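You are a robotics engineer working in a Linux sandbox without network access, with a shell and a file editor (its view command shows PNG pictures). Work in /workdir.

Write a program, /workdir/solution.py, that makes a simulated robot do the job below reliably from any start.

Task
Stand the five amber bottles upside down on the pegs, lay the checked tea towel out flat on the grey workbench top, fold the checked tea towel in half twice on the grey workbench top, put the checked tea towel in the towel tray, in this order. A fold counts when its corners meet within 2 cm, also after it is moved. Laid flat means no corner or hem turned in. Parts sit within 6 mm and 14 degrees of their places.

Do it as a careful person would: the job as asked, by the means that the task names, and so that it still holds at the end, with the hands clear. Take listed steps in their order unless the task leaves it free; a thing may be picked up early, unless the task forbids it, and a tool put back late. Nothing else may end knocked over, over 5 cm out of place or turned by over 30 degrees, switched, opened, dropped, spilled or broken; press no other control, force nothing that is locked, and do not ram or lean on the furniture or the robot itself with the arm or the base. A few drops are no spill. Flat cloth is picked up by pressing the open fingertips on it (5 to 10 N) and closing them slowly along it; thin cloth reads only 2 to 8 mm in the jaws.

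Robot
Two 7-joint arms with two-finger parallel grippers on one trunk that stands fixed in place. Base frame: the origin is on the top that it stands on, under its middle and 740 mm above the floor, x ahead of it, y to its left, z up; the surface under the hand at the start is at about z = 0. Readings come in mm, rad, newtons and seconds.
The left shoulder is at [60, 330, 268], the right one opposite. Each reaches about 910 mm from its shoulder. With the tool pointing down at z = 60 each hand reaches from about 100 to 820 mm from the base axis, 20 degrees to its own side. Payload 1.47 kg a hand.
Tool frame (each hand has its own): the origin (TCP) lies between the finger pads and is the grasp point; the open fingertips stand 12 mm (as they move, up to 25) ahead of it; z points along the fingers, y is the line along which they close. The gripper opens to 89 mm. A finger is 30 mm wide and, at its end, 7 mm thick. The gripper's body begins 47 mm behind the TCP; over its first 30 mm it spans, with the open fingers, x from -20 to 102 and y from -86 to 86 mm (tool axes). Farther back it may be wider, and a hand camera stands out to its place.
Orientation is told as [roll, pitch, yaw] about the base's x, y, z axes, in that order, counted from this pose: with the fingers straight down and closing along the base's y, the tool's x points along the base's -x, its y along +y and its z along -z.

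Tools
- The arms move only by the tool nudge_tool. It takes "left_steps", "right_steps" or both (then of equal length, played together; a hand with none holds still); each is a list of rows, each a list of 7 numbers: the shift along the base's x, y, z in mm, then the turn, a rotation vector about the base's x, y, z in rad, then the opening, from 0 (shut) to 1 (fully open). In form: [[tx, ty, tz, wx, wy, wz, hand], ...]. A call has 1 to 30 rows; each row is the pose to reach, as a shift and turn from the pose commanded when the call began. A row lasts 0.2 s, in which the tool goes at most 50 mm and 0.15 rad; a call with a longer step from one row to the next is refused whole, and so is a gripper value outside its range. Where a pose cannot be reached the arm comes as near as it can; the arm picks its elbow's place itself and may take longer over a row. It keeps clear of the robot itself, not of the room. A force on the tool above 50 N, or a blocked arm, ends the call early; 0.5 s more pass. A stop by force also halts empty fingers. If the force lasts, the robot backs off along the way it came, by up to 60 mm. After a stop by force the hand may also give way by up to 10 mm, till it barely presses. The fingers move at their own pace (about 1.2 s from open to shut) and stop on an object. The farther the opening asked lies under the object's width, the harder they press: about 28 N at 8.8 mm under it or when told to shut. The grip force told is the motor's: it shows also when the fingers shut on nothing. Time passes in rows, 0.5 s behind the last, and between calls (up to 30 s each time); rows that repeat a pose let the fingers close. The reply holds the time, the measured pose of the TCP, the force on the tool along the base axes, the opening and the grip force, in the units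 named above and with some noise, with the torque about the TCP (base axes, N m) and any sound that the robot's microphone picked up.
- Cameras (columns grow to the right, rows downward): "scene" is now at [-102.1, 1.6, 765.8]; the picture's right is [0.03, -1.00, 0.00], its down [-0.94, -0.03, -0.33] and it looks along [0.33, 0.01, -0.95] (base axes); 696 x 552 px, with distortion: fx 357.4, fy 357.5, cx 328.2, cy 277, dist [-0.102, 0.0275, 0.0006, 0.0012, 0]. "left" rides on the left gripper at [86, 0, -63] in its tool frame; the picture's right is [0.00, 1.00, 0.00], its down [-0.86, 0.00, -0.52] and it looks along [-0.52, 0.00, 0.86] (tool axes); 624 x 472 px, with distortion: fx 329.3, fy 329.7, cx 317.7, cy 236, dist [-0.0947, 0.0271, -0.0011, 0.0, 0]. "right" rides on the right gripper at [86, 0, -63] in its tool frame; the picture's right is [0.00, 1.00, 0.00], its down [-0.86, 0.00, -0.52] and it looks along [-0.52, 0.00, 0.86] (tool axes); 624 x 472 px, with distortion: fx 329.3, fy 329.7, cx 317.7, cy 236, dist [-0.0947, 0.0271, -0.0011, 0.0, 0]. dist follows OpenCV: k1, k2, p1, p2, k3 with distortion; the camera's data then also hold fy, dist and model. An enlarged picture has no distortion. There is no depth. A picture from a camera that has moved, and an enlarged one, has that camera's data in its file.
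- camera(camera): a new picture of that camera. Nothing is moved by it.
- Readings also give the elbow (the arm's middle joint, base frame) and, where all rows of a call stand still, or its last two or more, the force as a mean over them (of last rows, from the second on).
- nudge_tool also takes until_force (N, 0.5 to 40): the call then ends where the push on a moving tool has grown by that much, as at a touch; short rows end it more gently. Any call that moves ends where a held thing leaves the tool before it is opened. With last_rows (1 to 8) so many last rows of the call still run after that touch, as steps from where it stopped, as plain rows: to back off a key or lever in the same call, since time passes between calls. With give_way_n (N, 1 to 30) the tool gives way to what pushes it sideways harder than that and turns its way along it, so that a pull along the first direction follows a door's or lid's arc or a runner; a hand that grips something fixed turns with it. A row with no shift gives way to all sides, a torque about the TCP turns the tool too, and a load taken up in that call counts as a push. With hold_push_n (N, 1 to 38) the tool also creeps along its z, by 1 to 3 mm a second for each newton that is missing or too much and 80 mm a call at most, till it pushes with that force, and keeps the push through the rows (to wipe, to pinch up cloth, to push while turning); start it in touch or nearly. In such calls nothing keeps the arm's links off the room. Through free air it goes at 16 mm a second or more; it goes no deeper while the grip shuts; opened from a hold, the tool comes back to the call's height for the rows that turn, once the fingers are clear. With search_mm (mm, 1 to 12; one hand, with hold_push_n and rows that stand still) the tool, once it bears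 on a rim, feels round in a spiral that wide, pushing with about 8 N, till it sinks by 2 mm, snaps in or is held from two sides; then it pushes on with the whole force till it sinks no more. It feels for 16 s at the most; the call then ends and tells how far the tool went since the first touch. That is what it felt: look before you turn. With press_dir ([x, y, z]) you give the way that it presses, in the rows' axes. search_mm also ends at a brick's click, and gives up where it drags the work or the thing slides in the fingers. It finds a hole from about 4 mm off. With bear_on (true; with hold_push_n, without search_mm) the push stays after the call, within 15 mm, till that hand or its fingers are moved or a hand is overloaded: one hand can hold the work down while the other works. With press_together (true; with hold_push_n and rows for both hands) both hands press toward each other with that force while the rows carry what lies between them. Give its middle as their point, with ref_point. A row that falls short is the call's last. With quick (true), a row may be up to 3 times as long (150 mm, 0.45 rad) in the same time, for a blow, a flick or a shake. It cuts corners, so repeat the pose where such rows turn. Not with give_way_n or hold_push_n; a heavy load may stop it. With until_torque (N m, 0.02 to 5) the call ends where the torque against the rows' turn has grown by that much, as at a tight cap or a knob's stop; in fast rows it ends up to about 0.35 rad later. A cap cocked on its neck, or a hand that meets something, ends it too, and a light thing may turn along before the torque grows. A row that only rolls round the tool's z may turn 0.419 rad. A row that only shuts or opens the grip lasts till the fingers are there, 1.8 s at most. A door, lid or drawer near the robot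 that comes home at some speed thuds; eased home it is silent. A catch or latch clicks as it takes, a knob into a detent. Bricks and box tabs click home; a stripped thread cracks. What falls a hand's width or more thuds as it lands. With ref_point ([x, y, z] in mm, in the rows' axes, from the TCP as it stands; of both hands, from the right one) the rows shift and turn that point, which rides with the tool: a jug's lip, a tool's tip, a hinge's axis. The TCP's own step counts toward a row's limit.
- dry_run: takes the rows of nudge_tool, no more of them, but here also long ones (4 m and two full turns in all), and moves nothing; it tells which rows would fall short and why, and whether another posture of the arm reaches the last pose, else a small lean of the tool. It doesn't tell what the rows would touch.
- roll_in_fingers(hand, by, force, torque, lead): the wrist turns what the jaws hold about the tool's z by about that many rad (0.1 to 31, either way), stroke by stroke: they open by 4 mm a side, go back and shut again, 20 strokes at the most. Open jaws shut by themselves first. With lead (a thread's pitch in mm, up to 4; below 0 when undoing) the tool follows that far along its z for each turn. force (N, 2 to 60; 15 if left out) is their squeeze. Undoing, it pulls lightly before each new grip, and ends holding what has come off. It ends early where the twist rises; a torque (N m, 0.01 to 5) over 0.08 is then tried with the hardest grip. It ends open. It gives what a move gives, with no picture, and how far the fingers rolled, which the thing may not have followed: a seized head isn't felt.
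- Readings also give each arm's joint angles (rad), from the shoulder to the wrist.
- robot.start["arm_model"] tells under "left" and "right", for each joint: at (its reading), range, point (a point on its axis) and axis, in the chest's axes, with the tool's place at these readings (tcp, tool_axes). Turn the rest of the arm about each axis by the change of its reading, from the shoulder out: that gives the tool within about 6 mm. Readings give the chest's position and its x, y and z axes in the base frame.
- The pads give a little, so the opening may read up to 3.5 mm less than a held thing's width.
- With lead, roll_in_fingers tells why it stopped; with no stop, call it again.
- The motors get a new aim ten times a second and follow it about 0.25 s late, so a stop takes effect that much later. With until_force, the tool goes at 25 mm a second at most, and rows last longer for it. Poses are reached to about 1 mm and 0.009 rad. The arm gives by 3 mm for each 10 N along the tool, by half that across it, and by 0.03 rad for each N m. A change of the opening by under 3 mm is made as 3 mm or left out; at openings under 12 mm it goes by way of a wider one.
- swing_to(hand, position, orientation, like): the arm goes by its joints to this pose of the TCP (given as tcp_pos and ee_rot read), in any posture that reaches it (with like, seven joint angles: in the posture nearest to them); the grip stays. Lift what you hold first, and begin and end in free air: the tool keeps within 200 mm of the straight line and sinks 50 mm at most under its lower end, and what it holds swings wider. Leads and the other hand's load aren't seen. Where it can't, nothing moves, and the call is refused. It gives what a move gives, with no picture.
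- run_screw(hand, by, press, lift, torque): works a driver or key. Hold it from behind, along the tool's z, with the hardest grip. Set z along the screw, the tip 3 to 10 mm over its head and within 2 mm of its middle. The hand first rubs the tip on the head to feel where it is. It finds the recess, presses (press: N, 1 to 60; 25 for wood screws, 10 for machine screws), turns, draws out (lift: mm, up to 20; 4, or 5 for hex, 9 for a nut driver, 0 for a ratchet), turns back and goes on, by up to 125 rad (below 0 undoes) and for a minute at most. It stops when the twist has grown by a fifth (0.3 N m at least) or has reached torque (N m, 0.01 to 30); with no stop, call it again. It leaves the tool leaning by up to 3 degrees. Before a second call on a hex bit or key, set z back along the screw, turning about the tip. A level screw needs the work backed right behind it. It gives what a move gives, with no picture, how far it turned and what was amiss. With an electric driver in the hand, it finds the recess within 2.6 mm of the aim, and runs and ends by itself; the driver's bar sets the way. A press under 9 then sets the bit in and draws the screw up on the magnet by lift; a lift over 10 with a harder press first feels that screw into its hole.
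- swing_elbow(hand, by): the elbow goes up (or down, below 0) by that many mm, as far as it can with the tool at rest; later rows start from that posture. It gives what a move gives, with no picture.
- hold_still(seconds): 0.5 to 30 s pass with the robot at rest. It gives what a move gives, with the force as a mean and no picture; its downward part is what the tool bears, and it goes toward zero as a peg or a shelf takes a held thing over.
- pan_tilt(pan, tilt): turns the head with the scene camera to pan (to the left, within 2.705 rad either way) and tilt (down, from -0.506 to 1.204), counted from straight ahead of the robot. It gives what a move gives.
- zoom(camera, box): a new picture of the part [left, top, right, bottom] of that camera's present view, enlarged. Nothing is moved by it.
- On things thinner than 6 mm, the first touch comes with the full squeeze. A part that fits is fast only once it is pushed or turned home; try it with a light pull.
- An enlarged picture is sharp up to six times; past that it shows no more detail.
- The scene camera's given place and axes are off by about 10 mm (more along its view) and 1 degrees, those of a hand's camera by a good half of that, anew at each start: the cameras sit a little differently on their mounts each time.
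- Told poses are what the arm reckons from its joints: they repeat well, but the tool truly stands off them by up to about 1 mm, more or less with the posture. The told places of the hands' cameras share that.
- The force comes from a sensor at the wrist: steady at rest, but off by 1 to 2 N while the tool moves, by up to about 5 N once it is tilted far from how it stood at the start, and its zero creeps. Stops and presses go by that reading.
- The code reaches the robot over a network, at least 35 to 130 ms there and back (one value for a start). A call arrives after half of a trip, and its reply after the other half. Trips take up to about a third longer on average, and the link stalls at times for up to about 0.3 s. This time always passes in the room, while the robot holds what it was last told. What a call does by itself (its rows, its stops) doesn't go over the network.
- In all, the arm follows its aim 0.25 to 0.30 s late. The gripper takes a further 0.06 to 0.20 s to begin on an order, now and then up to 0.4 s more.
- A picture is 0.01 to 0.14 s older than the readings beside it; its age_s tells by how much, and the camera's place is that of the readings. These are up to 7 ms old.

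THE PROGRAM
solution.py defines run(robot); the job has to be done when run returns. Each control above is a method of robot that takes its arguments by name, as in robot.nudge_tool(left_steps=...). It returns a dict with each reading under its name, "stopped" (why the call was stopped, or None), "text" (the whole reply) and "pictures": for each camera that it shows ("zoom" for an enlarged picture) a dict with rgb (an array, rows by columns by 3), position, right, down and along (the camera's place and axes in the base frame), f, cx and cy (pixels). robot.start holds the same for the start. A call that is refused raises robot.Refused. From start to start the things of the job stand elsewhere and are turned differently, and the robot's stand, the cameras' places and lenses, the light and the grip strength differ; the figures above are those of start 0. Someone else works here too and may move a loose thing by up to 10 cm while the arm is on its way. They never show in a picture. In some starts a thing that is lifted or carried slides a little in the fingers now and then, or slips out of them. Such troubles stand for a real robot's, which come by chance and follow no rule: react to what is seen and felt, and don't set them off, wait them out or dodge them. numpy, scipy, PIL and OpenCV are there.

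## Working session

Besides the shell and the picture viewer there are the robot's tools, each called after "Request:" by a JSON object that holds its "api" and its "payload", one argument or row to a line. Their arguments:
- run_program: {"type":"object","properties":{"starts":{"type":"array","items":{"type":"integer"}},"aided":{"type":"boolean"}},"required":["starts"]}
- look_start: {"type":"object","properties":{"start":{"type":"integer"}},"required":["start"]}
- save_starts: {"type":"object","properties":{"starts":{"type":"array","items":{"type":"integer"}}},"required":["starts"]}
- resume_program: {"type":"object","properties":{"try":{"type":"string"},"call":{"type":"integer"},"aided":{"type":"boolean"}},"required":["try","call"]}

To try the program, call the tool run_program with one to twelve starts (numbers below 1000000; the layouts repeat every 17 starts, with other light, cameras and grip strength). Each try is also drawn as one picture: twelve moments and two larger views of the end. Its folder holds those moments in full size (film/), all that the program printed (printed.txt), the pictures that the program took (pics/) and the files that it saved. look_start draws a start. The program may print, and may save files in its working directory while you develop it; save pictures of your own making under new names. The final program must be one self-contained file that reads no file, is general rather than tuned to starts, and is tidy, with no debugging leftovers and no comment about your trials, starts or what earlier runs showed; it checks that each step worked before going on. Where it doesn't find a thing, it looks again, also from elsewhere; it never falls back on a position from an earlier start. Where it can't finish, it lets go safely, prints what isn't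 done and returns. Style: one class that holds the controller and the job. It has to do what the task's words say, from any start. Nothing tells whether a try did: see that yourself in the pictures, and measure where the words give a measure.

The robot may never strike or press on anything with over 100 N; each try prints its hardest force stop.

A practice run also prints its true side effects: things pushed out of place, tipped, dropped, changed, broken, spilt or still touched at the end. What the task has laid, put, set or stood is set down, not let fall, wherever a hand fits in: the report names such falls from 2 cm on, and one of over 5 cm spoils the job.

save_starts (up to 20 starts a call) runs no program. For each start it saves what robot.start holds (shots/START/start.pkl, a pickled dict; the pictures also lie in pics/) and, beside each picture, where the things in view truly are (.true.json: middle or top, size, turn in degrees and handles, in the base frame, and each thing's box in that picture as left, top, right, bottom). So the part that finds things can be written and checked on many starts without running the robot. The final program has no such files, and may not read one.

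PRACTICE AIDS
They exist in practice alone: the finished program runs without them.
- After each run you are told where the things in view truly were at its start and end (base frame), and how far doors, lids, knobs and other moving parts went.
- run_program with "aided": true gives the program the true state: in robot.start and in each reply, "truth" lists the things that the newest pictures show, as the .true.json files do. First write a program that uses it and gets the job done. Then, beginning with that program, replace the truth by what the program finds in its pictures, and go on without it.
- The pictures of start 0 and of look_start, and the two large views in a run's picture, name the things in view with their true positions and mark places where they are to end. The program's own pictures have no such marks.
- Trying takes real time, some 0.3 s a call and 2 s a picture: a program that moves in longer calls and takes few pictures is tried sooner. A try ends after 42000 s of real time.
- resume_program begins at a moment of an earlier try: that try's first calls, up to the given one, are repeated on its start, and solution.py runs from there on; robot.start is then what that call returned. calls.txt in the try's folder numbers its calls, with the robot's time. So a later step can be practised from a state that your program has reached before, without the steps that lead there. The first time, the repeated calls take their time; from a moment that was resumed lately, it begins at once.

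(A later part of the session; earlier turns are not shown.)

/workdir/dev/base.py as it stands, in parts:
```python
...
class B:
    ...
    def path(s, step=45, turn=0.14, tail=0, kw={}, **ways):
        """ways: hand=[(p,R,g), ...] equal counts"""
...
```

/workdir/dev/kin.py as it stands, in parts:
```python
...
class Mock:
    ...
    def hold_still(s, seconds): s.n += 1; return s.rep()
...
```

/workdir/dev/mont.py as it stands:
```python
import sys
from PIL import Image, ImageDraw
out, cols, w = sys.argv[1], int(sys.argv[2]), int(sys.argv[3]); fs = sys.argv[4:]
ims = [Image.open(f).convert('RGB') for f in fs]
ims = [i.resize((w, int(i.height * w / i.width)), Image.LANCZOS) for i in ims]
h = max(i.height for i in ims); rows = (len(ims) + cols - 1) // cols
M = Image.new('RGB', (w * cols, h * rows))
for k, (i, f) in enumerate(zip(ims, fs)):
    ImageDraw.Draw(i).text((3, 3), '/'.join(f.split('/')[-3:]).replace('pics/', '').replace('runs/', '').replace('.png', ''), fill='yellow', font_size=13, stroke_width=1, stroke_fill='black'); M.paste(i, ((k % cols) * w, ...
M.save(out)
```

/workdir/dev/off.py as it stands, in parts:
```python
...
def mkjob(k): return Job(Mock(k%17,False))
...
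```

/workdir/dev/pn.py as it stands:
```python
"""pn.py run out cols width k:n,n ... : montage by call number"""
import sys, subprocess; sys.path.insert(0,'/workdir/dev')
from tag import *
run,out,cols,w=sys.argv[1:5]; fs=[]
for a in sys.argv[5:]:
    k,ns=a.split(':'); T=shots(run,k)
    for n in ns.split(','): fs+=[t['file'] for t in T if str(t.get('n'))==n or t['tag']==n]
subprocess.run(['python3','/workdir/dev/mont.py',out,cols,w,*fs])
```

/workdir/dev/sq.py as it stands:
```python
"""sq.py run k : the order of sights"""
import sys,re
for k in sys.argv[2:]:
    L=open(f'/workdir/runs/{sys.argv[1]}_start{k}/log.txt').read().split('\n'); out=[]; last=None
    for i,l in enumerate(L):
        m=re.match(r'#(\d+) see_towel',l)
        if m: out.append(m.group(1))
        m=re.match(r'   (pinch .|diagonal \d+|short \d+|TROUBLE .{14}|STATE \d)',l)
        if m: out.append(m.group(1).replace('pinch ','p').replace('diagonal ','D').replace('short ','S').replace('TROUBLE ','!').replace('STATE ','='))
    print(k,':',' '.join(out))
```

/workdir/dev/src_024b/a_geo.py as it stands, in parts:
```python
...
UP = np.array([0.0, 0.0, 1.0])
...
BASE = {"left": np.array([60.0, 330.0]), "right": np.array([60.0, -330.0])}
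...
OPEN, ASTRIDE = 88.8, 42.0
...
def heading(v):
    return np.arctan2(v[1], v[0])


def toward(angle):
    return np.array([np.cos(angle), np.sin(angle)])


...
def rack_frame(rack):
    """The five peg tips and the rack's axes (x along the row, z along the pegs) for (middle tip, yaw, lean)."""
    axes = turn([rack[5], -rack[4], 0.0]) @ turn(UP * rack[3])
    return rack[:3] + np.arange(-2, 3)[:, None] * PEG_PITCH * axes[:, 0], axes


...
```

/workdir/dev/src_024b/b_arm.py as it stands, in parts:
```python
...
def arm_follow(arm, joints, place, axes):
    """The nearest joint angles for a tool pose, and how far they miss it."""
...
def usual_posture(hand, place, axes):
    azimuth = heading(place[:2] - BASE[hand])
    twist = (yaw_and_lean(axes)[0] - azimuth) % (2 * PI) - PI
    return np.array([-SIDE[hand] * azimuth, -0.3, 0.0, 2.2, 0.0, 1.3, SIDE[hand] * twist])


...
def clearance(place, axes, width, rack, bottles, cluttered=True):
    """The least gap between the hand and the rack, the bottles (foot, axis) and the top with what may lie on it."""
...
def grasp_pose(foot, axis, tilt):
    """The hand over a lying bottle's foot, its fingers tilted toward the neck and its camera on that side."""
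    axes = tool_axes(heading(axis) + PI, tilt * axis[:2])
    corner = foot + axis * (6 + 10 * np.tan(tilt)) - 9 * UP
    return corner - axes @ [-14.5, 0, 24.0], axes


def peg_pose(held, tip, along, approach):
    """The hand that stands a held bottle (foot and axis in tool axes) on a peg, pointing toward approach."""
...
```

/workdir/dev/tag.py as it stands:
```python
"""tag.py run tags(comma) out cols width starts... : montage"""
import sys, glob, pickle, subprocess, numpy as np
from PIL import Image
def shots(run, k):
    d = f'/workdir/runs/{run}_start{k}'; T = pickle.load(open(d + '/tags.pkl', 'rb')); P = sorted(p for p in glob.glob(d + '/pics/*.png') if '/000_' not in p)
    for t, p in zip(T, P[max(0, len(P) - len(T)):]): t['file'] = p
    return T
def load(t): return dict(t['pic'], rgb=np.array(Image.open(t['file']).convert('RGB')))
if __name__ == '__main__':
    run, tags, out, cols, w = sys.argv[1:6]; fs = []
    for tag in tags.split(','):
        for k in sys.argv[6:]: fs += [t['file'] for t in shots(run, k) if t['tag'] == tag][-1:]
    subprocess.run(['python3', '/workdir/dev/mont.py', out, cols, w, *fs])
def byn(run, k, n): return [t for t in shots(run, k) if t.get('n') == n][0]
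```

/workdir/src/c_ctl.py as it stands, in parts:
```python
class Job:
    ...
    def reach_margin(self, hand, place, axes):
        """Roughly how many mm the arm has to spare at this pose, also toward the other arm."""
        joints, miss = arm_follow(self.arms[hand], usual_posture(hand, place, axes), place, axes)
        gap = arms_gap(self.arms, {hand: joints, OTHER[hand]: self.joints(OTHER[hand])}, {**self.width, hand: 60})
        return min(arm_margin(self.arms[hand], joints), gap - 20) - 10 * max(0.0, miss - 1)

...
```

```bash
cd /workdir && cat dev/off.py && cat > /tmp/t1.py <<'E'
exec(open('/workdir/dev/off.py').read())
j=mkjob(11); T=shots('025',45); j.now=[t for t in T if t['n']==32][0]['rep']
j.rack=np.array([241.06, -348.53, 93.73, 0.96, -0.02, 0.02]); hand='right'
for f,a in (((368.97,-477.26),-0.21),((381.08,-422.95),-.22),((401,-322),-.21)):
  b=(np.r_[f,26.5],np.r_[toward(a),0])
  for tilt in np.radians([8,14,18,22,26,31,36]):
    place,axes=grasp_pose(*b,tilt); out=[]
    for up in (0,75):
        q,miss=arm_follow(j.arms[hand],usual_posture(hand,place+up*UP,axes),place+up*UP,axes)
        out+=[round(j.reach_margin(hand,place+up*UP,axes)),q.round(2).tolist(),round(miss,1)]
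    held=(axes.T@(b[0]-place),axes.T@b[1]); tips,frame=rack_frame(j.rack)
    best=[max((round(clearance(*peg_pose(held,tips[p],frame[:,2],heading(BASE[hand]-tips[p,:2])+s),ASTRIDE,j.rack,[])),round(j.reach_margin(hand,*peg_pose(held,tips[p],frame[:,2],heading(BASE[hand]-tips[p,:2])+s)))) for s in np.radians(np.arange(-90,91,12))) for p in (0,4)]
    print(round(np.degrees(tilt)),round(clearance(place,axes,ASTRIDE,j.rack,[])),*out,best)
E
python3 /tmp/t1.py
```

```text
import sys,pickle,time; sys.path.insert(0,'/workdir/dev'); from tag import *
from kin import Mock
exec(open('/workdir/solution.py').read())
def mkjob(k): return Job(Mock(k%17,False))
def mk(job,t):
    job.now=t['rep']
    if 'err' in t: job.camera_error[t['cam']]=t['err'].copy()
    return job.view(t['cam'],load(t))
8 -7 104 [-0.4, -0.02, -0.03, 2.76, 0.11, 0.27, -0.32] 0.5 118 [-0.42, -0.27, -0.02, 2.72, 0.05, 0.56, -0.27] 0.0 [(-8, 29), (-4, 119)]
14 -7 81 [-0.29, -0.05, -0.1, 2.84, 0.34, 0.11, -0.51] 0.7 90 [-0.4, -0.34, -0.05, 2.81, 0.09, 0.43, -0.32] 0.8 [(4, 26), (8, 115)]
18 -7 78 [0.04, -0.04, -0.35, 2.85, 0.75, 0.03, -0.85] 0.3 73 [-0.37, -0.37, -0.09, 2.87, 0.13, 0.34, -0.37] 0.1 [(12, 26), (16, 119)]
22 -8 55 [0.87, -0.14, -1.25, 2.93, 0.49, -0.13, -0.69] 0.4 56 [-0.33, -0.4, -0.13, 2.92, 0.18, 0.24, -0.41] 0.0 [(20, 30), (25, 116)]
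26 -8 36 [1.0, -0.17, -1.5, 2.99, 0.1, -0.27, -0.43] 0.2 40 [-0.26, -0.42, -0.2, 2.98, 0.22, 0.14, -0.46] 0.2 [(25, 44), (25, 134)]
31 -7 23 [1.26, -0.21, -1.83, 3.03, -0.01, -0.45, -0.41] 0.1 21 [-0.14, -0.44, -0.32, 3.04, 0.26, -0.01, -0.53] 0.1 [(26, 44), (26, 134)]
36 -6 15 [1.42, -0.33, -2.01, 3.06, 0.03, -0.64, -0.53] 0.0 4 [0.03, -0.45, -0.52, 3.1, 0.26, -0.17, -0.57] 0.1 [(27, 44), (27, 133)]
8 -2 95 [-0.27, -0.05, -0.01, 2.79, 0.03, 0.26, -0.09] 0.3 110 [-0.28, -0.3, -0.01, 2.74, 0.01, 0.56, -0.07] 0.0 [(-8, 29), (-4, 119)]
14 3 70 [-0.23, -0.07, -0.04, 2.88, 0.09, 0.09, -0.14] 0.4 81 [-0.27, -0.37, -0.01, 2.84, 0.02, 0.43, -0.08] 0.5 [(4, 26), (8, 115)]
18 6 54 [-0.07, -0.07, -0.17, 2.93, 0.2, -0.03, -0.22] 0.4 63 [-0.26, -0.4, -0.02, 2.9, 0.03, 0.33, -0.1] 0.0 [(12, 26), (16, 119)]
22 8 39 [0.12, -0.06, -0.44, 2.98, -0.07, -0.17, -0.03] 0.5 45 [-0.25, -0.43, -0.03, 2.96, 0.04, 0.23, -0.11] 0.5 [(20, 30), (25, 116)]
26 10 27 [0.05, -0.02, -0.4, 3.02, -0.17, -0.31, 0.03] 0.2 28 [-0.23, -0.45, -0.05, 3.02, 0.05, 0.12, -0.12] 0.1 [(25, 44), (25, 134)]
31 12 15 [0.03, 0.06, -0.4, 3.06, -0.2, -0.52, 0.05] 0.0 8 [-0.2, -0.45, -0.09, 3.08, 0.06, -0.03, -0.14] 0.1 [(26, 44), (26, 134)]
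36 13 5 [0.03, 0.17, -0.41, 3.09, -0.22, -0.74, 0.08] 0.3 -10 [-0.15, -0.42, -0.15, 3.14, 0.06, -0.21, -0.15] 0.0 [(27, 44), (27, 133)]
8 30 103 [-0.02, -0.03, 0.03, 2.77, -0.11, 0.27, 0.32] 0.5 117 [0.0, -0.28, 0.02, 2.72, -0.05, 0.57, 0.27] 0.0 [(-8, 29), (-4, 119)]
14 38 80 [-0.14, -0.05, 0.11, 2.84, -0.33, 0.11, 0.51] 0.7 89 [-0.02, -0.34, 0.05, 2.81, -0.09, 0.43, 0.32] 0.8 [(4, 26), (8, 115)]
18 42 76 [-0.47, -0.05, 0.36, 2.86, -0.74, 0.02, 0.84] 0.3 72 [-0.05, -0.37, 0.09, 2.87, -0.13, 0.34, 0.36] 0.1 [(12, 26), (16, 119)]
22 44 53 [-1.27, -0.14, 1.23, 2.93, -0.46, -0.14, 0.66] 0.3 55 [-0.09, -0.4, 0.13, 2.93, -0.17, 0.24, 0.41] 0.0 [(20, 30), (25, 116)]
26 37 35 [-1.4, -0.17, 1.49, 2.99, -0.09, -0.27, 0.42] 0.2 38 [-0.15, -0.42, 0.19, 2.98, -0.22, 0.14, 0.46] 0.2 [(25, 44), (25, 134)]
31 28 22 [-1.68, -0.21, 1.83, 3.03, 0.02, -0.45, 0.4] 0.1 20 [-0.27, -0.44, 0.32, 3.04, -0.26, -0.0, 0.52] 0.1 [(26, 44), (26, 134)]
36 20 14 [-1.84, -0.33, 2.01, 3.06, -0.03, -0.64, 0.52] 0.1 3 [-0.44, -0.46, 0.51, 3.1, -0.26, -0.17, 0.57] 0.1 [(27, 44), (27, 133)]
```

```bash
cd /workdir && grep -n "^   \(plan\|filled\|TROUBLE\|order\|SOUND\|bottle\)" runs/025_start49/log.txt | cut -c1-100 | awk 'NR<16 || NR>38' | head -60; python3 - <<'E'
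import sys; sys.path.insert(0,'dev')
from tag import *
T=shots('025',49); last=None
for t in T:
    b=[(np.round(x['centre']).tolist(),round(x['yaw'])) for x in t['truth'] if 'bottle' in x['name'] and x['centre'][2]<40]
    if b and b[-1]!=last: print(t['n'],t['tag'],t['cam'],b); last=b[-1]
E
```

```text
31:   filled []
35:   bottle [394.82, -373.95, 0.17, 0.28] 26.5 0.45
36:   bottle [385.53, -319.72, 0.16, 0.33] 26.5 0.55
37:   bottle [376.84, -268.57, 0.16, 0.45] 26.5 0.47
38:   bottle [368.3, -217.24, 0.16, 0.46] 26.5 0.31
39:   bottle [360.36, -169.26, 0.16, 0.41] 26.5 0.35
40:   order [0, 1, 2, 3, 4] [-2.0, -0.0, 16.0, 16.0, 16.0]
41:   order [4, 3, 2, 1, 0] [-2.0, -1.0, 16.0, 16.0, 16.0]
42:   order [0, 1, 2, 3, 4] [16.0, 16.0, 16.0, -0.0, -2.0]
43:   order [4, 3, 2, 1, 0] [16.0, 15.0, 16.0, -1.0, -2.0]
47:   bottle [370.17, -217.22, 0.16, 0.28] 26.5 0.43
48:   bottle [396.38, -373.35, 0.17, 0.19] 26.5 0.43
49:   bottle [378.48, -267.83, 0.16, 0.41] 26.5 0.64
50:   bottle [387.36, -319.22, 0.17, 0.47] 26.5 0.59
51:   plan 0 -2.05 [18.0, -169.05]
207:   bottle [298.06, -177.33, 0.16, 0.24] 26.5 0.48
208:   plan 4 -9.87 [14.0, -134.64]
216:   bottle [296.09, -177.67, 0.16, 0.42] 26.5 0.38
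217:   order [4] [-10.0]
218:   order [4] [-10.0]
219:   order [4] [-10.0]
220:   order [4] [-10.0]
224:   bottle [297.96, -177.31, 0.16, 0.53] 26.5 0.58
225:   plan 4 -9.92 [14.0, -134.64]
233:   bottle [296.59, -177.97, 0.16, 0.28] 26.5 0.4
234:   order [4] [-10.0]
235:   order [4] [-10.0]
236:   order [4] [-10.0]
237:   order [4] [-10.0]
241:   bottle [298.28, -177.01, 0.16, 0.33] 26.5 0.38
242:   plan 4 -9.91 [14.0, -134.64]
250:   bottle [296.28, -177.81, 0.16, 0.42] 26.5 0.37
251:   order [4] [-10.0]
252:   order [4] [-10.0]
253:   order [4] [-10.0]
254:   order [4] [-10.0]
258:   bottle [298.28, -177.34, 0.16, 0.46] 26.5 0.45
259:   plan 4 -9.83 [14.0, -134.64]
267:   bottle [296.33, -177.46, 0.16, 0.42] 26.5 0.42
268:   order [4] [-10.0]
269:   order [4] [-10.0]
270:   order [4] [-10.0]
271:   order [4] [-10.0]
275:   bottle [298.27, -177.21, 0.16, 0.3] 26.5 0.35
276:   plan 4 -9.85 [14.0, -134.64]
284:   bottle [296.37, -177.95, 0.16, 0.17] 26.5 0.41
285:   order [4] [-10.0]
286:   order [4] [-10.0]
287:   order [4] [-10.0]
288:   order [4] [-10.0]
292:   bottle [298.05, -177.4, 0.16, 0.31] 26.5 0.51
293:   plan 4 -9.9 [14.0, -134.64]
301:   bottle [296.77, -178.06, 0.16, 0.07] 26.5 0.26
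302:   order [4] [-10.0]
303:   order [4] [-10.0]
304:   order [4] [-10.0]
305:   order [4] [-10.0]
309:   bottle [298.39, -177.22, 0.16, 0.36] 26.5 0.33
310:   plan 4 -9.8 [14.0, -134.64]
3 calibrate_head scene [([440.0, -367.0, 27.0], 100), ([431.0, -313.0, 27.0], 100), ([422.0, -261.0, 27.0], 100), ([414.0, -210.0, 27.0], 100), ([405.0, -162.0, 27.0], 100)]
141 find_bottles scene [([342.0, -171.0, 26.0], 99)]
```

```bash
cd /workdir && grep -n "^   \(plan\|filled\|TROUBLE\|order\|SOUND\|rack\|close\|cal\|bench\)" runs/025_start47/log.txt | cut -c1-130 | head -70
```

```text
29:   rack True [223.16, -295.03, 92.57, 1.47, -0.0, 0.01] [0.44, 0.67, 0.83]
30:   cal [-4.77, -1.68, -3.39, -0.01, -0.01, 0.01] [222.95, -295.9, 93.87, 1.48, -0.0, -0.0]
31:   filled []
40:   order [0, 1, 2, 3, 4] [12.0, 10.0, 11.0, 16.0, 16.0]
41:   order [4, 3, 2, 1, 0] [12.0, 13.0, 12.0, 15.0, 16.0]
42:   order [0, 1, 2, 3, 4] [16.0, 16.0, 12.0, 12.0, 12.0]
43:   order [4, 3, 2, 1, 0] [16.0, 16.0, 11.0, 13.0, 12.0]
51:   plan 0 16 [31.0, 149.69]
63:   close [0.31, 0.48, 0.67, 0.0, 0.0, 0.0] 0.0
77:   rack False [222.39, -295.73, 93.5, 1.48, -0.01, -0.0] [0.68, 0.75, 1.0]
78:   filled []
88:   order [0, 1, 2, 3, 4] [12.0, 10.0, 13.0, 16.0, 16.0]
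89:   order [4, 3, 2, 1, 0] [12.0, 12.0, 13.0, 15.0, 16.0]
90:   order [0, 1, 2, 3, 4] [16.0, 16.0, 13.0, 12.0, 12.0]
91:   order [4, 3, 2, 1, 0] [16.0, 16.0, 11.0, 12.0, 12.0]
99:   plan 0 16 [31.0, 149.65]
111:   close [0.61, 0.97, 0.48, 0.0, 0.0, 0.0] 0.0
125:   rack False [222.54, -295.72, 93.66, 1.48, -0.01, 0.0] [0.68, 0.75, 1.0]
126:   filled []
136:   order [0, 1, 2, 3, 4] [12.0, 10.0, 12.0, 16.0, 16.0]
137:   order [4, 3, 2, 1, 0] [12.0, 12.0, 12.0, 15.0, 16.0]
138:   order [0, 1, 2, 3, 4] [16.0, 16.0, 12.0, 12.0, 12.0]
139:   order [4, 3, 2, 1, 0] [16.0, 16.0, 11.0, 12.0, 12.0]
147:   plan 0 16 [31.0, 149.67]
159:   close [0.61, 0.99, 0.69, 0.0, 0.0, 0.0] 0.0
173:   rack False [222.29, -295.5, 92.99, 1.48, -0.0, -0.0] [0.68, 0.75, 1.0]
174:   filled []
184:   order [0, 1, 2, 3, 4] [12.0, 10.0, 12.0, 16.0, 16.0]
185:   order [4, 3, 2, 1, 0] [12.0, 12.0, 12.0, 15.0, 16.0]
186:   order [0, 1, 2, 3, 4] [16.0, 16.0, 12.0, 12.0, 12.0]
187:   order [4, 3, 2, 1, 0] [16.0, 16.0, 11.0, 12.0, 12.0]
195:   plan 0 16 [31.0, 149.71]
207:   close [0.64, 1.07, 1.3, 0.0, 0.0, 0.0] 0.0
221:   rack False [222.54, -295.36, 93.75, 1.48, -0.01, -0.0] [0.67, 0.75, 1.0]
222:   filled []
232:   order [0, 1, 2, 3, 4] [12.0, 10.0, 13.0, 16.0, 16.0]
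233:   order [4, 3, 2, 1, 0] [12.0, 12.0, 13.0, 16.0, 16.0]
234:   order [0, 1, 2, 3, 4] [16.0, 16.0, 13.0, 12.0, 12.0]
235:   order [4, 3, 2, 1, 0] [16.0, 16.0, 11.0, 12.0, 12.0]
243:   plan 4 12.2 [18.0, -135.19]
253:   close [0.71, -0.3, 1.09, 0.0, 0.0, 0.0] 1.0
269:   rack False [222.55, -295.42, 93.62, 1.48, -0.0, 0.0] [0.66, 0.75, 1.0]
270:   filled [4]
278:   plan 3 12.35 [18.0, -230.66]
288:   close [-1.24, -0.76, -0.71, 0.0, 0.0, 0.0] 0.62
304:   rack False [224.08, -298.44, 55.81, 1.38, -0.21, 0.3] [0.0, 0.3, 0.56]
305:   rack True [223.79, -297.78, 75.68, 1.36, -0.11, 0.16] [0.17, 0.33, 0.66]
314:   rack False [223.96, -298.01, 70.06, 1.36, -0.14, 0.2] [0.21, 0.3, 0.61]
315:   rack True [224.44, -298.61, 58.68, 1.35, -0.21, 0.28] [0.18, 0.32, 0.51]
325:   rack False [222.43, -295.38, 93.43, 1.48, -0.01, -0.0] [0.64, 0.67, 1.0]
326:   filled [4, 3]
334:   plan 2 13.65 [22.0, -209.97]
345:   close [0.57, 0.68, 1.47, 0.0, 0.0, 0.0] 1.0
361:   rack False [247.21, -317.47, 96.06, 0.86, 0.32, 0.43] [0.16, 0.38, 0.45]
362:   rack True [243.33, -319.22, 121.44, 0.86, 0.42, 0.51] [0.16, 0.35, 0.55]
371:   rack False [245.01, -300.0, 41.51, 1.0, -0.23, 0.21] [0.15, 0.27, 0.43]
372:   rack True [263.55, -321.8, 93.53, 0.51, -0.0, 0.0] [0.41, 0.5, 0.5]
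382:   rack False [241.0, -315.87, 120.09, 0.93, 0.35, 0.48] [0.0, 0.42, 0.64]
383:   rack True [241.03, -315.82, 120.15, 0.94, 0.35, 0.48] [0.0, 0.42, 0.64]
393:   rack False [242.81, -313.43, 121.66, 0.93, 0.35, 0.46] [0.0, 0.42, 0.64]
394:   rack True [196.04, -375.28, 79.47, 0.94, 0.54, 0.73] [0.0, 0.0, 0.75]
404:   rack False [197.56, -373.41, 82.48, 0.94, 0.54, 0.73] [0.0, 0.0, 0.8]
405:   rack True [197.39, -373.51, 82.03, 0.94, 0.54, 0.73] [0.0, 0.0, 0.8]
406:   TROUBLE the pegs were not found
414:   order [0, 1] [16.0, 7.0]
415:   order [1, 0] [16, 16]
416:   order [0, 1] [16.0, 7.0]
417:   order [1, 0] [15.0, 16.0]
423:   plan 1 16 [26.0, 132.05]
433:   close [0.26, 0.29, -0.68, 0.0, 0.0, 0.0] 1.0
```

```bash
cd /workdir && for k in 34 42 35 37 40; do echo "== $k"; awk '/^#/{n=$1} /^   (state|STATE|push|aim|P |TROUBLE)/{print n, $0} /^   T /{t=$0} /^   state/{print "      ", t}' runs/025_start$k/log.txt | awk '/STATE 2/{on=1} on' | sed 's/, / /g' | cut -c1-170 | head -32; done
```

```text
== 34
#237    STATE 2
#245    P turned [[515 149 12] [506 163 14] [197 152 30] [200 142 23]] [221 158 229] 2.8 [499 161 226] 2.8
#251    state 3 [[204 -89] [523 -81] [519 146] [198 136]] [319.7 227.1 321.3 224.9] [4.900000095367432 0.30000001192092896 1.2999999523162842 8.100000381469727]
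          T [[520 135 1] [514 142 10] [204 130 13] [204 129 1]] 0.51 spread 316.3
#251    STATE 3
#253    push [-14.62 -13.55] 0.0
#257    push [16.4 18.43] 0.0
#259    P above [[550 135 1] [544 142 10] [233 133 13] [233 131 1]] [537 110 47] 80.0 [539 -47 51] 80.4
#264    P gripped [[535 135 40] [533 143 40] [241 130 13] [241 128 1]] [530 113 31] 2.8 [531 -52 34] 2.8
#266    aim [336.0 334.95] -8.61
#268    P over [[350 126 29] [349 134 27] [345 133 13] [344 131 1]] [353 103 18] 2.8 [350 -58 22] 2.8
#274    state 4 [[322 -91] [485 -101] [504 130] [338 138]] [163.5 231.0 166.3 229.7] [7.800000190734863 1.7000000476837158 2.700000047683716 1.600000023841858]
          T [[339 129 6] [336 135 4] [343 135 3] [344 131 1]] 0.27 spread 9.4
#274    STATE 4
#277    push [-34.08 -46.76] 7.28
#281    push [21.4 18.96] 0.0
#283    P above [[392 130 6] [387 136 4] [394 136 3] [396 132 1]] [537 102 47] 80.0 [539 -56 50] 80.0
#288    P gripped [[406 136 6] [396 140 4] [402 140 3] [404 136 1]] [531 107 31] 5.2 [532 -61 36] 10.8
#291    P hang3 [[241 448 54] [244 449 40] [245 452 46] [253 448 43]] [254 419 187] 4.8 [255 254 191] 10.4
#293    P down [[291 450 13] [282 454 8] [288 454 6] [295 451 5]] [418 419 22] 4.8 [417 255 26] 10.4
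#299    state 5 [[280 233] [437 226] [447 453] [284 454]] [157.0 227.4 163.0 221.3] [2.0999999046325684 4.300000190734863 5.800000190734863 0.800000011920929]
          T [[291 451 13] [282 454 7] [288 454 6] [295 451 5]] 0.27 spread 13.5
#299    STATE 5
== 42
#310    STATE 2
#318    P turned [[192 -154 30] [195 -154 23] [510 -161 15] [507 -156 15]] [499 -173 226] 2.4 [221 -169 229] 2.4
#324    state 3 [[200 -149] [527 -151] [521 74] [207 86]] [326.6 225.2 314.2 235.2] [4.5 2.9000000953674316 -1.7000000476837158 2.200000047683716]
          T [[199 -125 1] [202 -148 1] [519 -151 4] [515 -139 2]] 0.52 spread 321.1
#324    STATE 3
#326    push [-11.6 -10.09] 0.0
#330    push [15.41 18.11] 0.0
#332    P above [[225 -126 1] [230 -148 1] [547 -149 5] [542 -138 2]] [538 46 46] 79.5 [539 -112 49] 80.1
#337    P gripped [[229 -118 1] [235 -139 2] [534 -150 38] [533 -139 31]] [531 49 31] 2.7 [533 -116 32] 2.1
#339    aim [336.99 329.02] 7.49
#341    P over [[329 -121 1] [336 -142 2] [342 -141 26] [345 -130 22]] [353 56 18] 2.7 [345 -108 21] 2.1
#347    state 4 [[327 -142] [497 -143] [500 84] [330 92]] [169.9 227.0 170.3 233.1] [1.399999976158142 3.299999952316284 1.7999999523162842 11.5]
          T [[329 -122 1] [336 -142 2] [327 -141 1] [337 -131 7]] 0.27 spread 21.2
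#347    STATE 4
#350    push [-36.79 -39.49] -2.37
#354    push [17.17 25.35] -7.24
#358    push [20.41 21.61] -2.14
#360    P above [[386 -125 1] [393 -146 2] [384 -144 1] [398 -132 7]] [538 53 46] 80.1 [540 -105 49] 79.5
#365    P gripped [[396 -129 1] [404 -149 1] [399 -145 2] [418 -133 6]] [532 54 31] 3.6 [533 -108 33] 4.8
#368    P hang3 [[211 195 37] [209 177 47] [202 185 44] [204 197 64]] [240 377 187] 3.6 [227 217 191] 4.8
#370    P down [[262 188 5] [257 173 7] [253 177 7] [272 187 11]] [404 364 22] 3.6 [392 204 25] 4.8
#376    state 5 [[252 177] [419 170] [429 395] [270 408]] [166.7 225.2 160.2 231.9] [3.799999952316284 4.5 3.799999952316284 12.0]
          T [[262 189 5] [256 173 7] [252 177 7] [271 187 11]] 0.27 spread 21.8
#376    STATE 5
== 35
#257    STATE 2
#265    P turned [[198 -174 31] [200 -155 24] [514 -153 16] [505 -178 13]] [498 -171 226] 2.8 [220 -167 229] 2.4
#271    state 3 [[197 -142] [520 -152] [523 76] [207 85]] [324.1 228.7 315.8 227.4] [7.599999904632568 2.4000000953674316 -2.299999952316284 3.0]
          T [[200 -137 12] [204 -133 2] [518 -141 2] [514 -150 8]] 0.51 spread 318.2
#271    STATE 3
#273    push [-13.27 -13.61] 0.0
#277    push [16.4 13.4] 0.0
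#279    P above [[226 -135 12] [228 -131 2] [544 -142 2] [540 -150 8]] [536 45 47] 79.7 [539 -112 50] 79.9
#284    P gripped [[231 -134 12] [232 -130 2] [533 -142 34] [530 -149 38]] [530 47 32] 2.8 [532 -116 33] 2.4
#286    aim [333.03 331.25] 12.29
#288    P over [[336 -138 8] [338 -132 2] [347 -128 22] [341 -135 20]] [350 58 18] 2.8 [347 -103 21] 2.4
#294    state 4 [[333 -139] [499 -134] [484 96] [324 92]] [165.2 230.8 160.3 231.5] [1.100000023841858 2.799999952316284 4.0 5.800000190734863]
          T [[336 -139 4] [338 -133 2] [336 -130 7] [332 -137 5]] 0.26 spread 9.5
#294    STATE 4
#297    push [-49.6 -39.14] -11.15
#301    push [19.4 23.74] 0.0
#303    P above [[394 -145 4] [395 -140 2] [395 -137 7] [389 -144 5]] [538 50 47] 79.9 [539 -108 50] 80.4
#308    P gripped [[397 -143 4] [399 -137 2] [408 -138 9] [392 -140 5]] [530 54 32] 11.2 [532 -114 35] 11.6
#311    P hang3 [[235 244 7] [229 156 40] [207 152 58] [225 254 6]] [227 344 187] 11.2 [226 178 191] 11.6
#313    P down [[233 247 5] [256 160 6] [270 149 8] [224 259 6]] [391 345 23] 11.2 [392 178 26] 11.6
#319    state 5 [[227 149] [416 155] [410 386] [246 440]] [189.0 230.3 172.9 291.1] [32.70000076293945 1.2999999523162842 4.699999809265137 33.29999923706055]
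          T [[233 247 5] [256 160 6] [270 149 8] [224 259 6]] 0.3 spread 119.2
#319    STATE 0
#369    state 1 [[108 -167] [543 -219] [555 103] [106 109]] [438.1 322.2 449.0 275.7] [1.100000023841858 11.199999809265137 8.800000190734863 23.200000762939453]
          T [[555 97 -12] [136 79 1] [112 -183 20] [529 -218 1]] 0.9 spread 525.0
#369    STATE 1
#371    push [16.76 2.01] 3.68
#375    push [21.12 12.4] 0.0
#379    push [16.4 13.45] 0.0
#381    P above [[552 105 -12] [136 79 1] [105 -174 18] [546 -210 -1]] [536 80 45] 80.4 [535 -182 45] 80.4
#386    P gripped [[536 105 32] [136 79 1] [105 -181 19] [539 -209 46]] [530 86 30] 10.8 [530 -188 30] 2.0
#388    P hang [[591 111 426] [596 104 11] [546 -174 -14] [582 -199 435]] [590 94 420] 10.8 [591 -178 420] 2.0
== 37
#263    STATE 2
#271    P turned [[508 182 19] [493 214 17] [185 207 48] [197 197 27]] [219 202 230] 2.9 [498 208 227] 2.9
#277    state 3 [[207 -59] [521 -44] [519 186] [186 165]] [313.6 229.6 333.7 224.8] [1.2999999523162842 0.699999988079071 10.899999618530273 9.399999618530273]
          T [[517 175 1] [502 183 7] [191 157 5] [201 165 3]] 0.52 spread 326.5
#277    STATE 0
#331    state 1 [[107 -59] [563 -16] [463 279] [102 188]] [458.4 311.9 372.3 246.5] [22.799999237060547 21.5 4.199999809265137 9.600000381469727]
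          T [[149 193 36] [457 276 1] [541 -12 0] [99 -22 1]] 0.75 spread 465.8
#331    STATE 1
#333    push [-67.6 7.35] -42.89
#337    push [9.35 15.13] 0.0
#341    push [11.4 15.4] 0.0
#343    P above [[113 247 22] [548 232 -3] [546 -61 -4] [104 -24 1]] [536 214 45] 80.9 [535 -49 45] 79.9
#348    P gripped [[115 244 22] [537 237 43] [538 -66 45] [108 -26 1]] [530 219 30] 1.7 [530 -54 30] 1.9
#350    P hang [[557 232 -14] [583 231 434] [581 -71 435] [577 -69 -19]] [590 213 420] 1.7 [590 -60 420] 1.9
#352    P drawn [[527 224 3] [105 230 46] [105 -71 47] [523 -86 1]] [95 212 33] 1.7 [95 -59 34] 1.9
#357    state 2 [[72 -77] [525 -87] [532 228] [76 235]] [452.7 315.6 456.4 311.8] [-0.5 2.0999999046325684 4.099999904632568 -0.20000000298023224]
          T [[527 224 3] [75 234 8] [68 -75 5] [523 -86 1]] 1.0 spread 550.6
#357    STATE 2
#365    P turned [[193 196 36] [198 191 29] [510 193 17] [501 214 15]] [220 200 231] 2.9 [498 209 227] 2.4
#371    state 3 [[209 -57] [524 -42] [518 187] [195 168]] [314.4 229.1 323.6 225.3] [3.4000000953674316 -1.2000000476837158 6.099999904632568 6.400000095367432]
          T [[197 162 4] [199 163 1] [516 178 1] [509 184 5]] 0.51 spread 319.4
#371    STATE 3
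#373    push [-16.6 -13.6] 0.0
#377    push [17.07 16.4] 0.0
#379    P above [[229 169 4] [232 170 1] [547 177 -1] [541 183 6]] [537 147 46] 80.4 [539 -10 51] 79.7
#384    P gripped [[236 168 4] [238 169 1] [535 179 37] [533 184 37]] [531 150 30] 2.4 [532 -14 34] 2.4
#386    aim [334.04 338.44] -10.52
#388    P over [[336 168 4] [340 170 1] [349 167 26] [347 172 23]] [350 139 18] 2.4 [355 -23 22] 2.4
#394    state 4 [[335 -57] [496 -55] [504 176] [335 173]] [160.9 231.1 168.8 229.8] [1.899999976158142 2.5 4.800000190734863 3.4000000953674316]
          T [[336 169 2] [340 170 1] [337 167 13] [337 172 9]] 0.27 spread 12.7
#394    STATE 4
#397    push [-33.6 -39.6] 4.38
== 40
#328    STATE 2
#336    P turned [[508 226 15] [498 241 15] [189 231 36] [195 224 29]] [216 228 231] 2.5 [500 235 226] 2.8
#342    state 3 [[208 -27] [520 -16] [514 214] [191 191]] [312.1 230.5 323.4 218.9] [2.4000000953674316 0.699999988079071 2.9000000953674316 8.699999809265137]
          T [[514 202 2] [506 209 11] [196 185 9] [198 183 3]] 0.5 spread 318.5
#342    STATE 3
#344    push [-20.6 -14.6] 0.0
#348    push [17.39 19.4] 0.0
#350    P above [[550 200 2] [542 207 11] [232 197 8] [234 195 3]] [537 173 46] 80.3 [540 16 49] 79.7
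#355    P gripped [[537 200 40] [530 207 42] [239 192 8] [241 190 3]] [531 176 30] 2.8 [532 11 32] 2.8
#357    aim [337.03 337.03] -14.56
#359    P over [[351 185 31] [346 193 23] [345 194 8] [346 192 3]] [353 161 18] 2.8 [352 -2 22] 2.8
#365    state 4 [[325 -32] [483 -42] [507 189] [340 197]] [158.3 231.5 167.3 229.2] [5.0 1.600000023841858 5.099999904632568 1.7999999523162842]
          T [[338 187 10] [337 194 6] [344 194 4] [346 192 2]] 0.27 spread 12.4
#365    STATE 4
#368    push [-32.6 -49.6] 16.88
#372    push [25.09 20.25] 0.0
#376    push [19.56 20.4] 0.0
#378    P above [[386 194 10] [383 200 6] [390 201 4] [393 199 2]] [537 174 47] 80.0 [539 17 50] 80.0
#383    P gripped [[396 195 9] [389 199 6] [395 200 4] [398 198 2]] [530 178 31] 5.9 [532 12 35] 10.8
#386    P hang3 [[214 511 47] [217 513 37] [219 515 41] [223 511 40]] [235 492 187] 5.6 [236 328 191] 10.8
#388    P down [[258 512 11] [252 515 9] [264 513 6] [266 514 5]] [400 494 22] 5.6 [401 329 25] 10.8
#394    state 5 [[178 296] [431 299] [420 524] [266 562]] [252.9 225.1 158.6 279.9] [72.19999694824219 7.400000095367432 -1.2999999523162842 8.300000190734863]
          T [[258 512 11] [252 515 9] [264 513 6] [266 514 5]] 0.26 spread 14.6
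#394    STATE 0
#406    TROUBLE a pose was out of reach
#414    state 1 [[115 229] [400 249] [349 457] [255 494]] [285.0 213.9 100.5 299.8] [107.9000015258789 16.600000381469727 -0.8999999761581421 9.800000190734863]
          T [[194 420 11] [186 418 9] [194 425 6] [198 429 6]] 0.24 spread 16.6
#414    STATE 0
#435    TROUBLE no trailing corner was caught
#442    state 1 [[205 46] [276 13] [442 105] [303 169]] [78.8 190.4 153.3 157.8] [9.300000190734863 1.2000000476837158 36.79999923706055 5.5]
          T [[287 78 1] [289 76 2] [312 66 1] [313 68 2]] 0.13 spread 27.9
#442    STATE 0
```

```bash
cd /workdir && cat dev/fl.py; awk '/^#/{n=$1} /^   (state|STATE|push|aim|P |TROUBLE)/{print n, $0}' runs/025_start37/log.txt | tail -8 | sed 's/, / /g' | cut -c1-170; python3 dev/pn.py 025 /tmp/a.png 4 480 35:308,311,313,319 37:409,412,414,418 40:383,386,388,394 2>&1 | tail -1; python3 dev/sq.py 025 37 | tail -c 300
```

```text
"""fl.py run caller nth starts: towel pictures of a caller with outline, corners and truth"""
exec(open('/workdir/dev/tm.py').read().split("if __name__")[0])
import re
def lane(run,k):
    l=[x for x in open(f'/workdir/runs/{run}_start{k}/log.txt') if x.startswith('   bench')][0]; return float(l.split()[1]), float(l.split()[-1])
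def truth(t):
    c=[x for x in t['truth'] if 'checked' in x['name'] and 'own_corners' in x]
    return np.array(c[0]['own_corners']) if c else None
def panel(run,k,t,g,sheet=False,x0=100,x1=620,hw=260):
    j=mkjob(k); e,y=lane(run,k); y=int(y); p=plan_view(mk(j,t)); tw=towel_view(p,g,e); im=draw(p,tw,y,sheet,x0,x1,hw); c=truth(t)
    if c is not None:
        for i,q in enumerate(c): cv2.putText(im,str(i),(int(y+hw-1-q[1])-5,int(x1-1-q[0])+5),0,.7,(255,0,255) if q[2]<30 else (0,255,255),2)
    return im
def grey_of(run,k):
    T=shots(run,k); return bench_grey(mk(mkjob(k),[t for t in T if t['tag']=='survey_bench'][0]))
if __name__=='__main__':
    run=sys.argv[1]; ims=[]; names=[]
    for a in sys.argv[4:]:
        k,ns=a.split(':'); k=int(k); T=shots(run,k); g=grey_of(run,k)
        for n in ns.split(','):
            t=[t for t in T if t['n']==int(n)][0]; sh=sys.argv[3]=='s'; ims.append(panel(run,k,t,g,sh,20 if sh else 100)); names.append(f'{k}#{n}')
    save(ims,int(sys.argv[2]),min(520,1900//int(sys.argv[2])),names=names)
#397    push [-33.6 -39.6] 4.38
#401    push [21.28 18.4] 0.0
#403    P above [[389 171 2] [393 172 1] [391 169 12] [390 173 8]] [537 141 47] 79.9 [540 -16 50] 79.7
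#408    P gripped [[399 172 2] [403 173 1] [412 176 11] [400 175 9]] [530 144 31] 4.8 [532 -20 34] 12.7
#411    P hang3 [[244 511 43] [253 508 42] [234 517 70] [233 505 44]] [247 480 187] 4.8 [251 319 191] 12.7
#413    P down [[282 507 5] [311 493 5] [297 518 11] [278 511 13]] [413 483 22] 4.8 [415 322 25] 12.7
#419    state 5 [[239 298] [442 292] [438 517] [261 531]] [203.7 224.7 177.6 234.6] [43.900001525878906 3.200000047683716 0.6000000238418579 3.0999999046325684]
#419    STATE 0
37 : 169 170 pr 179 pl D426 189 192 pr S190 205 =0 206 pr 215 pl D485 225 228 pr S223 241 =1 247 263 =2 277 =0 278 pr 287 290 293 pl D301 305 pr D497 315 318 pr S215 331 =1 337 341 357 =2 371 =3 377 386 394 =4 401 419 =0
```

```bash
cd /workdir && python3 - <<'E'
import sys; sys.path.insert(0,'dev')
from tag import *
import cv2, numpy as np
rows=[]
for k,ns in ((35,(308,311,313,319)),(37,(408,411,413,419)),(40,(383,386,388,394))):
    T=shots('025',k); r=[]
    for n in ns:
        t=[t for t in T if t['n']==n][0]; im=cv2.imread(t['file'])
        if t['tag'] in('hang3','down'): im=im[120:400,40:400] if k!=35 else im[120:400,100:460]
        if t['tag']=='gripped': im=im[90:370,150:510]
        r.append(cv2.resize(im,(470,366),interpolation=cv2.INTER_CUBIC))
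    rows.append(np.hstack(r))
cv2.imwrite('/tmp/a.png',np.vstack(rows))
E
```

```text
(no output)
```

View /tmp/a.png

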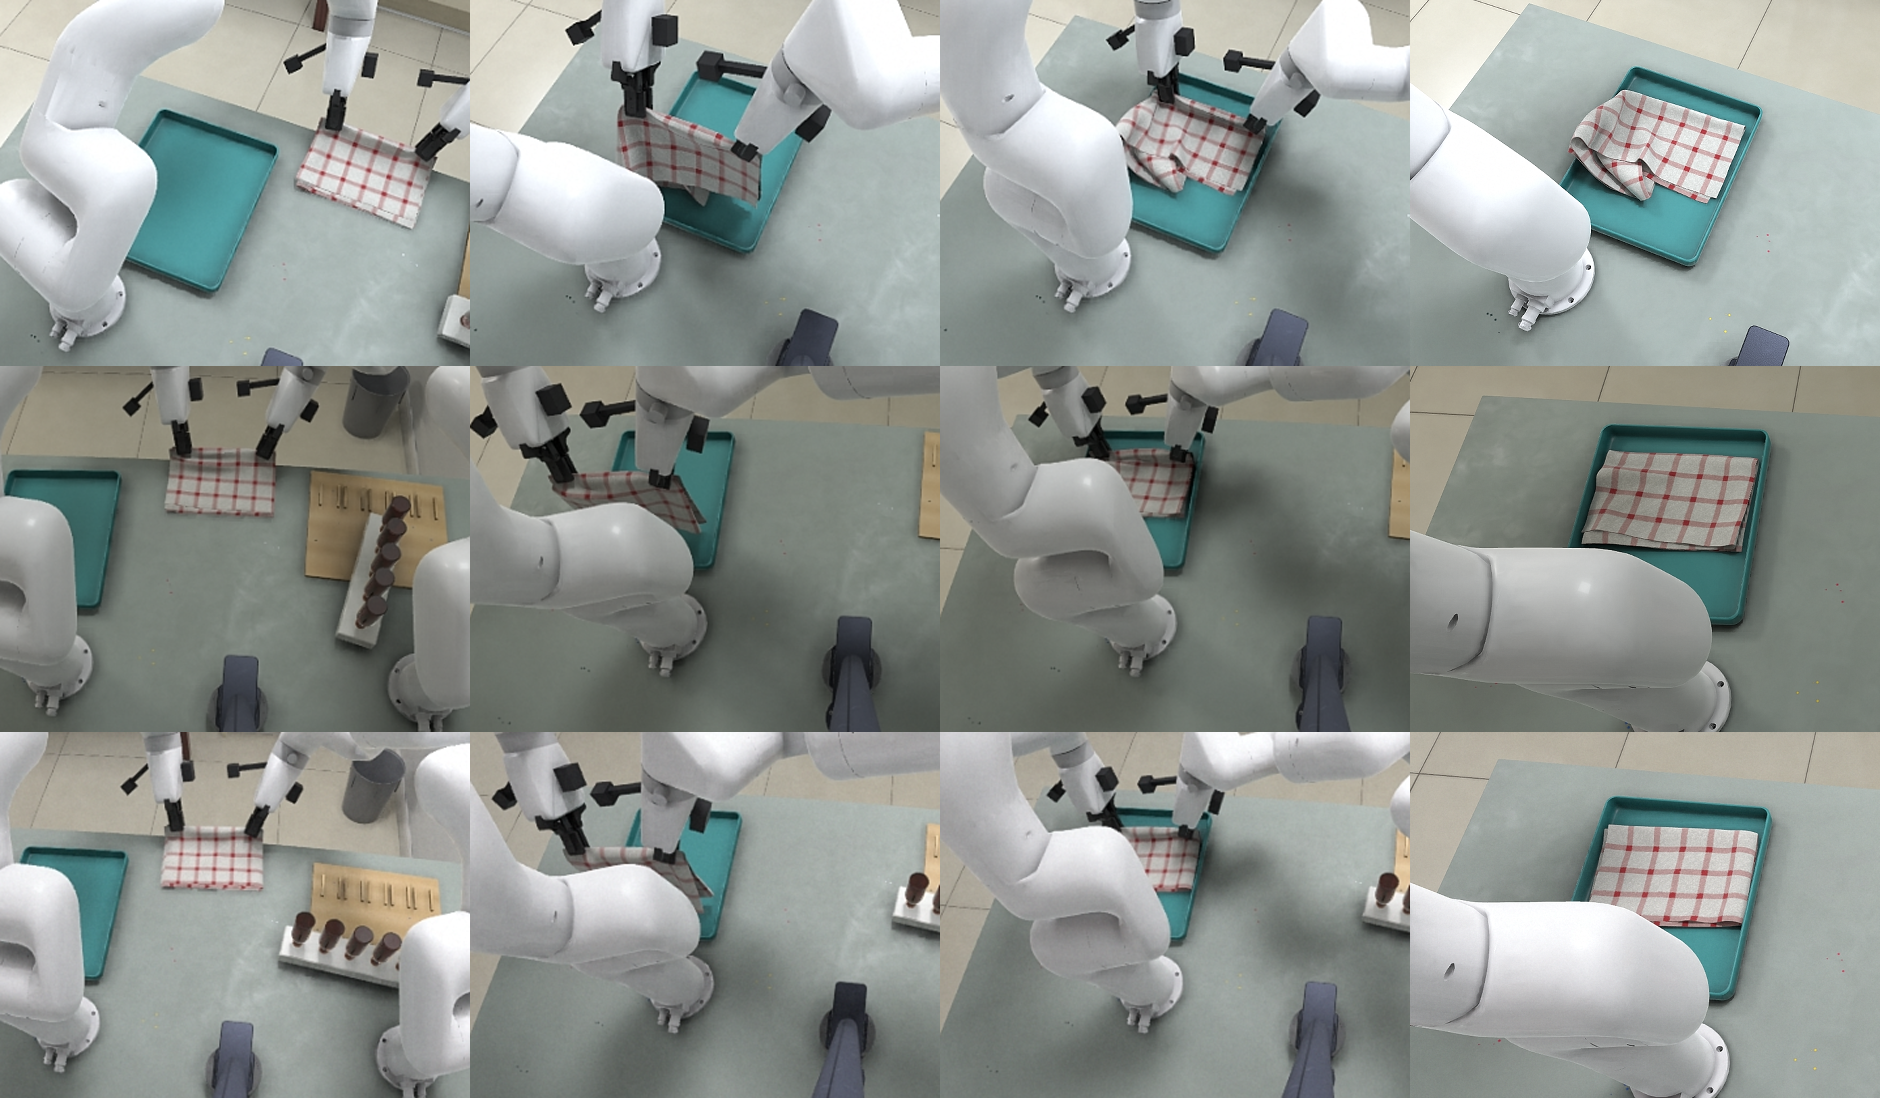

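```bash
cd /workdir && cat > solution.py <<'E'
import time
def run(robot):
    print(time.strftime('%H:%M:%S'), robot.start['time'])
    robot.hold_still(seconds=5)
    print(time.strftime('%H:%M:%S'))
E
```

```text
(no output)
```

Request:
{"api": "resume_program", "payload": {
  "try": "025_start34",
  "call": 4
}}

```text
start 34: the program ran to its end; ended at 15 s after 1 calls; force stops 0; side effects: none; picture: runs/026_start34/film.png
truly, at the start (base frame, mm): draining rack middle [277.0, -320.0, 52.0], turned -101.0 degrees; amber bottle middle [452.0, -396.0, 27.0], turned 91.0 degrees; amber bottle middle [451.0, -341.0, 27.0], turned 91.0 degrees; amber bottle middle [450.0, -289.0, 27.0], turned 91.0 degrees; amber bottle middle [449.0, -237.0, 27.0], turned 91.0 degrees; amber bottle middle [448.0, -188.0, 27.0], turned 91.0 degrees; checked tea towel middle [263.0, 110.0, 23.0], its own corners [[270.0, -31.0, 1.0], [325.0, 90.0, 2.0], [213.0, 196.0, 16.0], [191.0, 89.0, 1.0]], 26% lying open; grey workbench top top [123.0, 28.0, 0.0], turned 90.0 degrees; towel tray top [328.0, 337.0, 4.0], turned 106.0 degrees; rinsing board middle [376.0, -292.0, 8.0], turned 91.0 degrees; towel tray middle [328.0, 337.0, 13.0], turned 106.0 degrees
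truly, at the end (base frame, mm): draining rack middle [277.0, -320.0, 52.0], turned -101.0 degrees; amber bottle middle [452.0, -396.0, 27.0], turned 91.0 degrees; amber bottle middle [451.0, -341.0, 27.0], turned 91.0 degrees; amber bottle middle [450.0, -289.0, 27.0], turned 91.0 degrees; amber bottle middle [449.0, -237.0, 27.0], turned 91.0 degrees; amber bottle middle [448.0, -188.0, 27.0], turned 91.0 degrees; checked tea towel middle [263.0, 110.0, 23.0], its own corners [[270.0, -31.0, 1.0], [325.0, 90.0, 2.0], [213.0, 196.0, 16.0], [191.0, 89.0, 1.0]], 26% lying open; grey workbench top top [123.0, 28.0, 0.0], turned 90.0 degrees; towel tray top [328.0, 337.0, 4.0], turned 106.0 degrees; rinsing board middle [376.0, -292.0, 8.0], turned 91.0 degrees; towel tray middle [328.0, 337.0, 13.0], turned 106.0 degrees; painted t-shirt middle [160.0, -556.0, 32.0], its own corners (two of the hem, then the upper outer ends) [[239.0, -552.0, 1.0], [167.0, -560.0, 1.0], [111.0, -458.0, 1.0], [215.0, -633.0, 1.0]], the middle of its top edge [76.0, -534.0, 5.0], 21% lying open
11:26:04 9.2
11:26:20
```

Request:
{"api": "resume_program", "payload": {
  "try": "025_start35",
  "call": 4
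}}

```text
start 35: the program ran to its end; ended at 15 s after 1 calls; force stops 0; side effects: none; picture: runs/027_start35/film.png
truly, at the start (base frame, mm): draining rack middle [242.0, -357.0, 49.0], turned -90.0 degrees; amber bottle middle [463.0, -487.0, 27.0], turned 91.0 degrees; amber bottle middle [462.0, -432.0, 27.0], turned 91.0 degrees; amber bottle middle [461.0, -380.0, 27.0], turned 91.0 degrees; amber bottle middle [460.0, -328.0, 27.0], turned 91.0 degrees; amber bottle middle [459.0, -279.0, 27.0], turned 91.0 degrees; checked tea towel middle [263.0, 8.0, 21.0], its own corners [[270.0, -131.0, 1.0], [324.0, -11.0, 2.0], [210.0, 95.0, 1.0], [187.0, -40.0, 6.0]], 25% lying open; grey workbench top top [123.0, -72.0, 0.0], turned 90.0 degrees; towel tray top [302.0, 237.0, 4.0], turned 82.0 degrees; rinsing board middle [387.0, -383.0, 8.0], turned 91.0 degrees
truly, at the end (base frame, mm): draining rack middle [242.0, -357.0, 49.0], turned -90.0 degrees; amber bottle middle [463.0, -487.0, 27.0], turned 91.0 degrees; amber bottle middle [462.0, -432.0, 27.0], turned 91.0 degrees; amber bottle middle [461.0, -380.0, 27.0], turned 91.0 degrees; amber bottle middle [460.0, -328.0, 27.0], turned 91.0 degrees; amber bottle middle [459.0, -279.0, 27.0], turned 91.0 degrees; checked tea towel middle [263.0, 8.0, 21.0], its own corners [[270.0, -131.0, 1.0], [324.0, -11.0, 2.0], [210.0, 95.0, 1.0], [187.0, -40.0, 6.0]], 25% lying open; grey workbench top top [123.0, -72.0, 0.0], turned 90.0 degrees; towel tray top [302.0, 237.0, 4.0], turned 82.0 degrees; rinsing board middle [387.0, -383.0, 8.0], turned 91.0 degrees; towel tray middle [302.0, 237.0, 13.0], turned 82.0 degrees
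11:27:47 9.0
11:28:08
```

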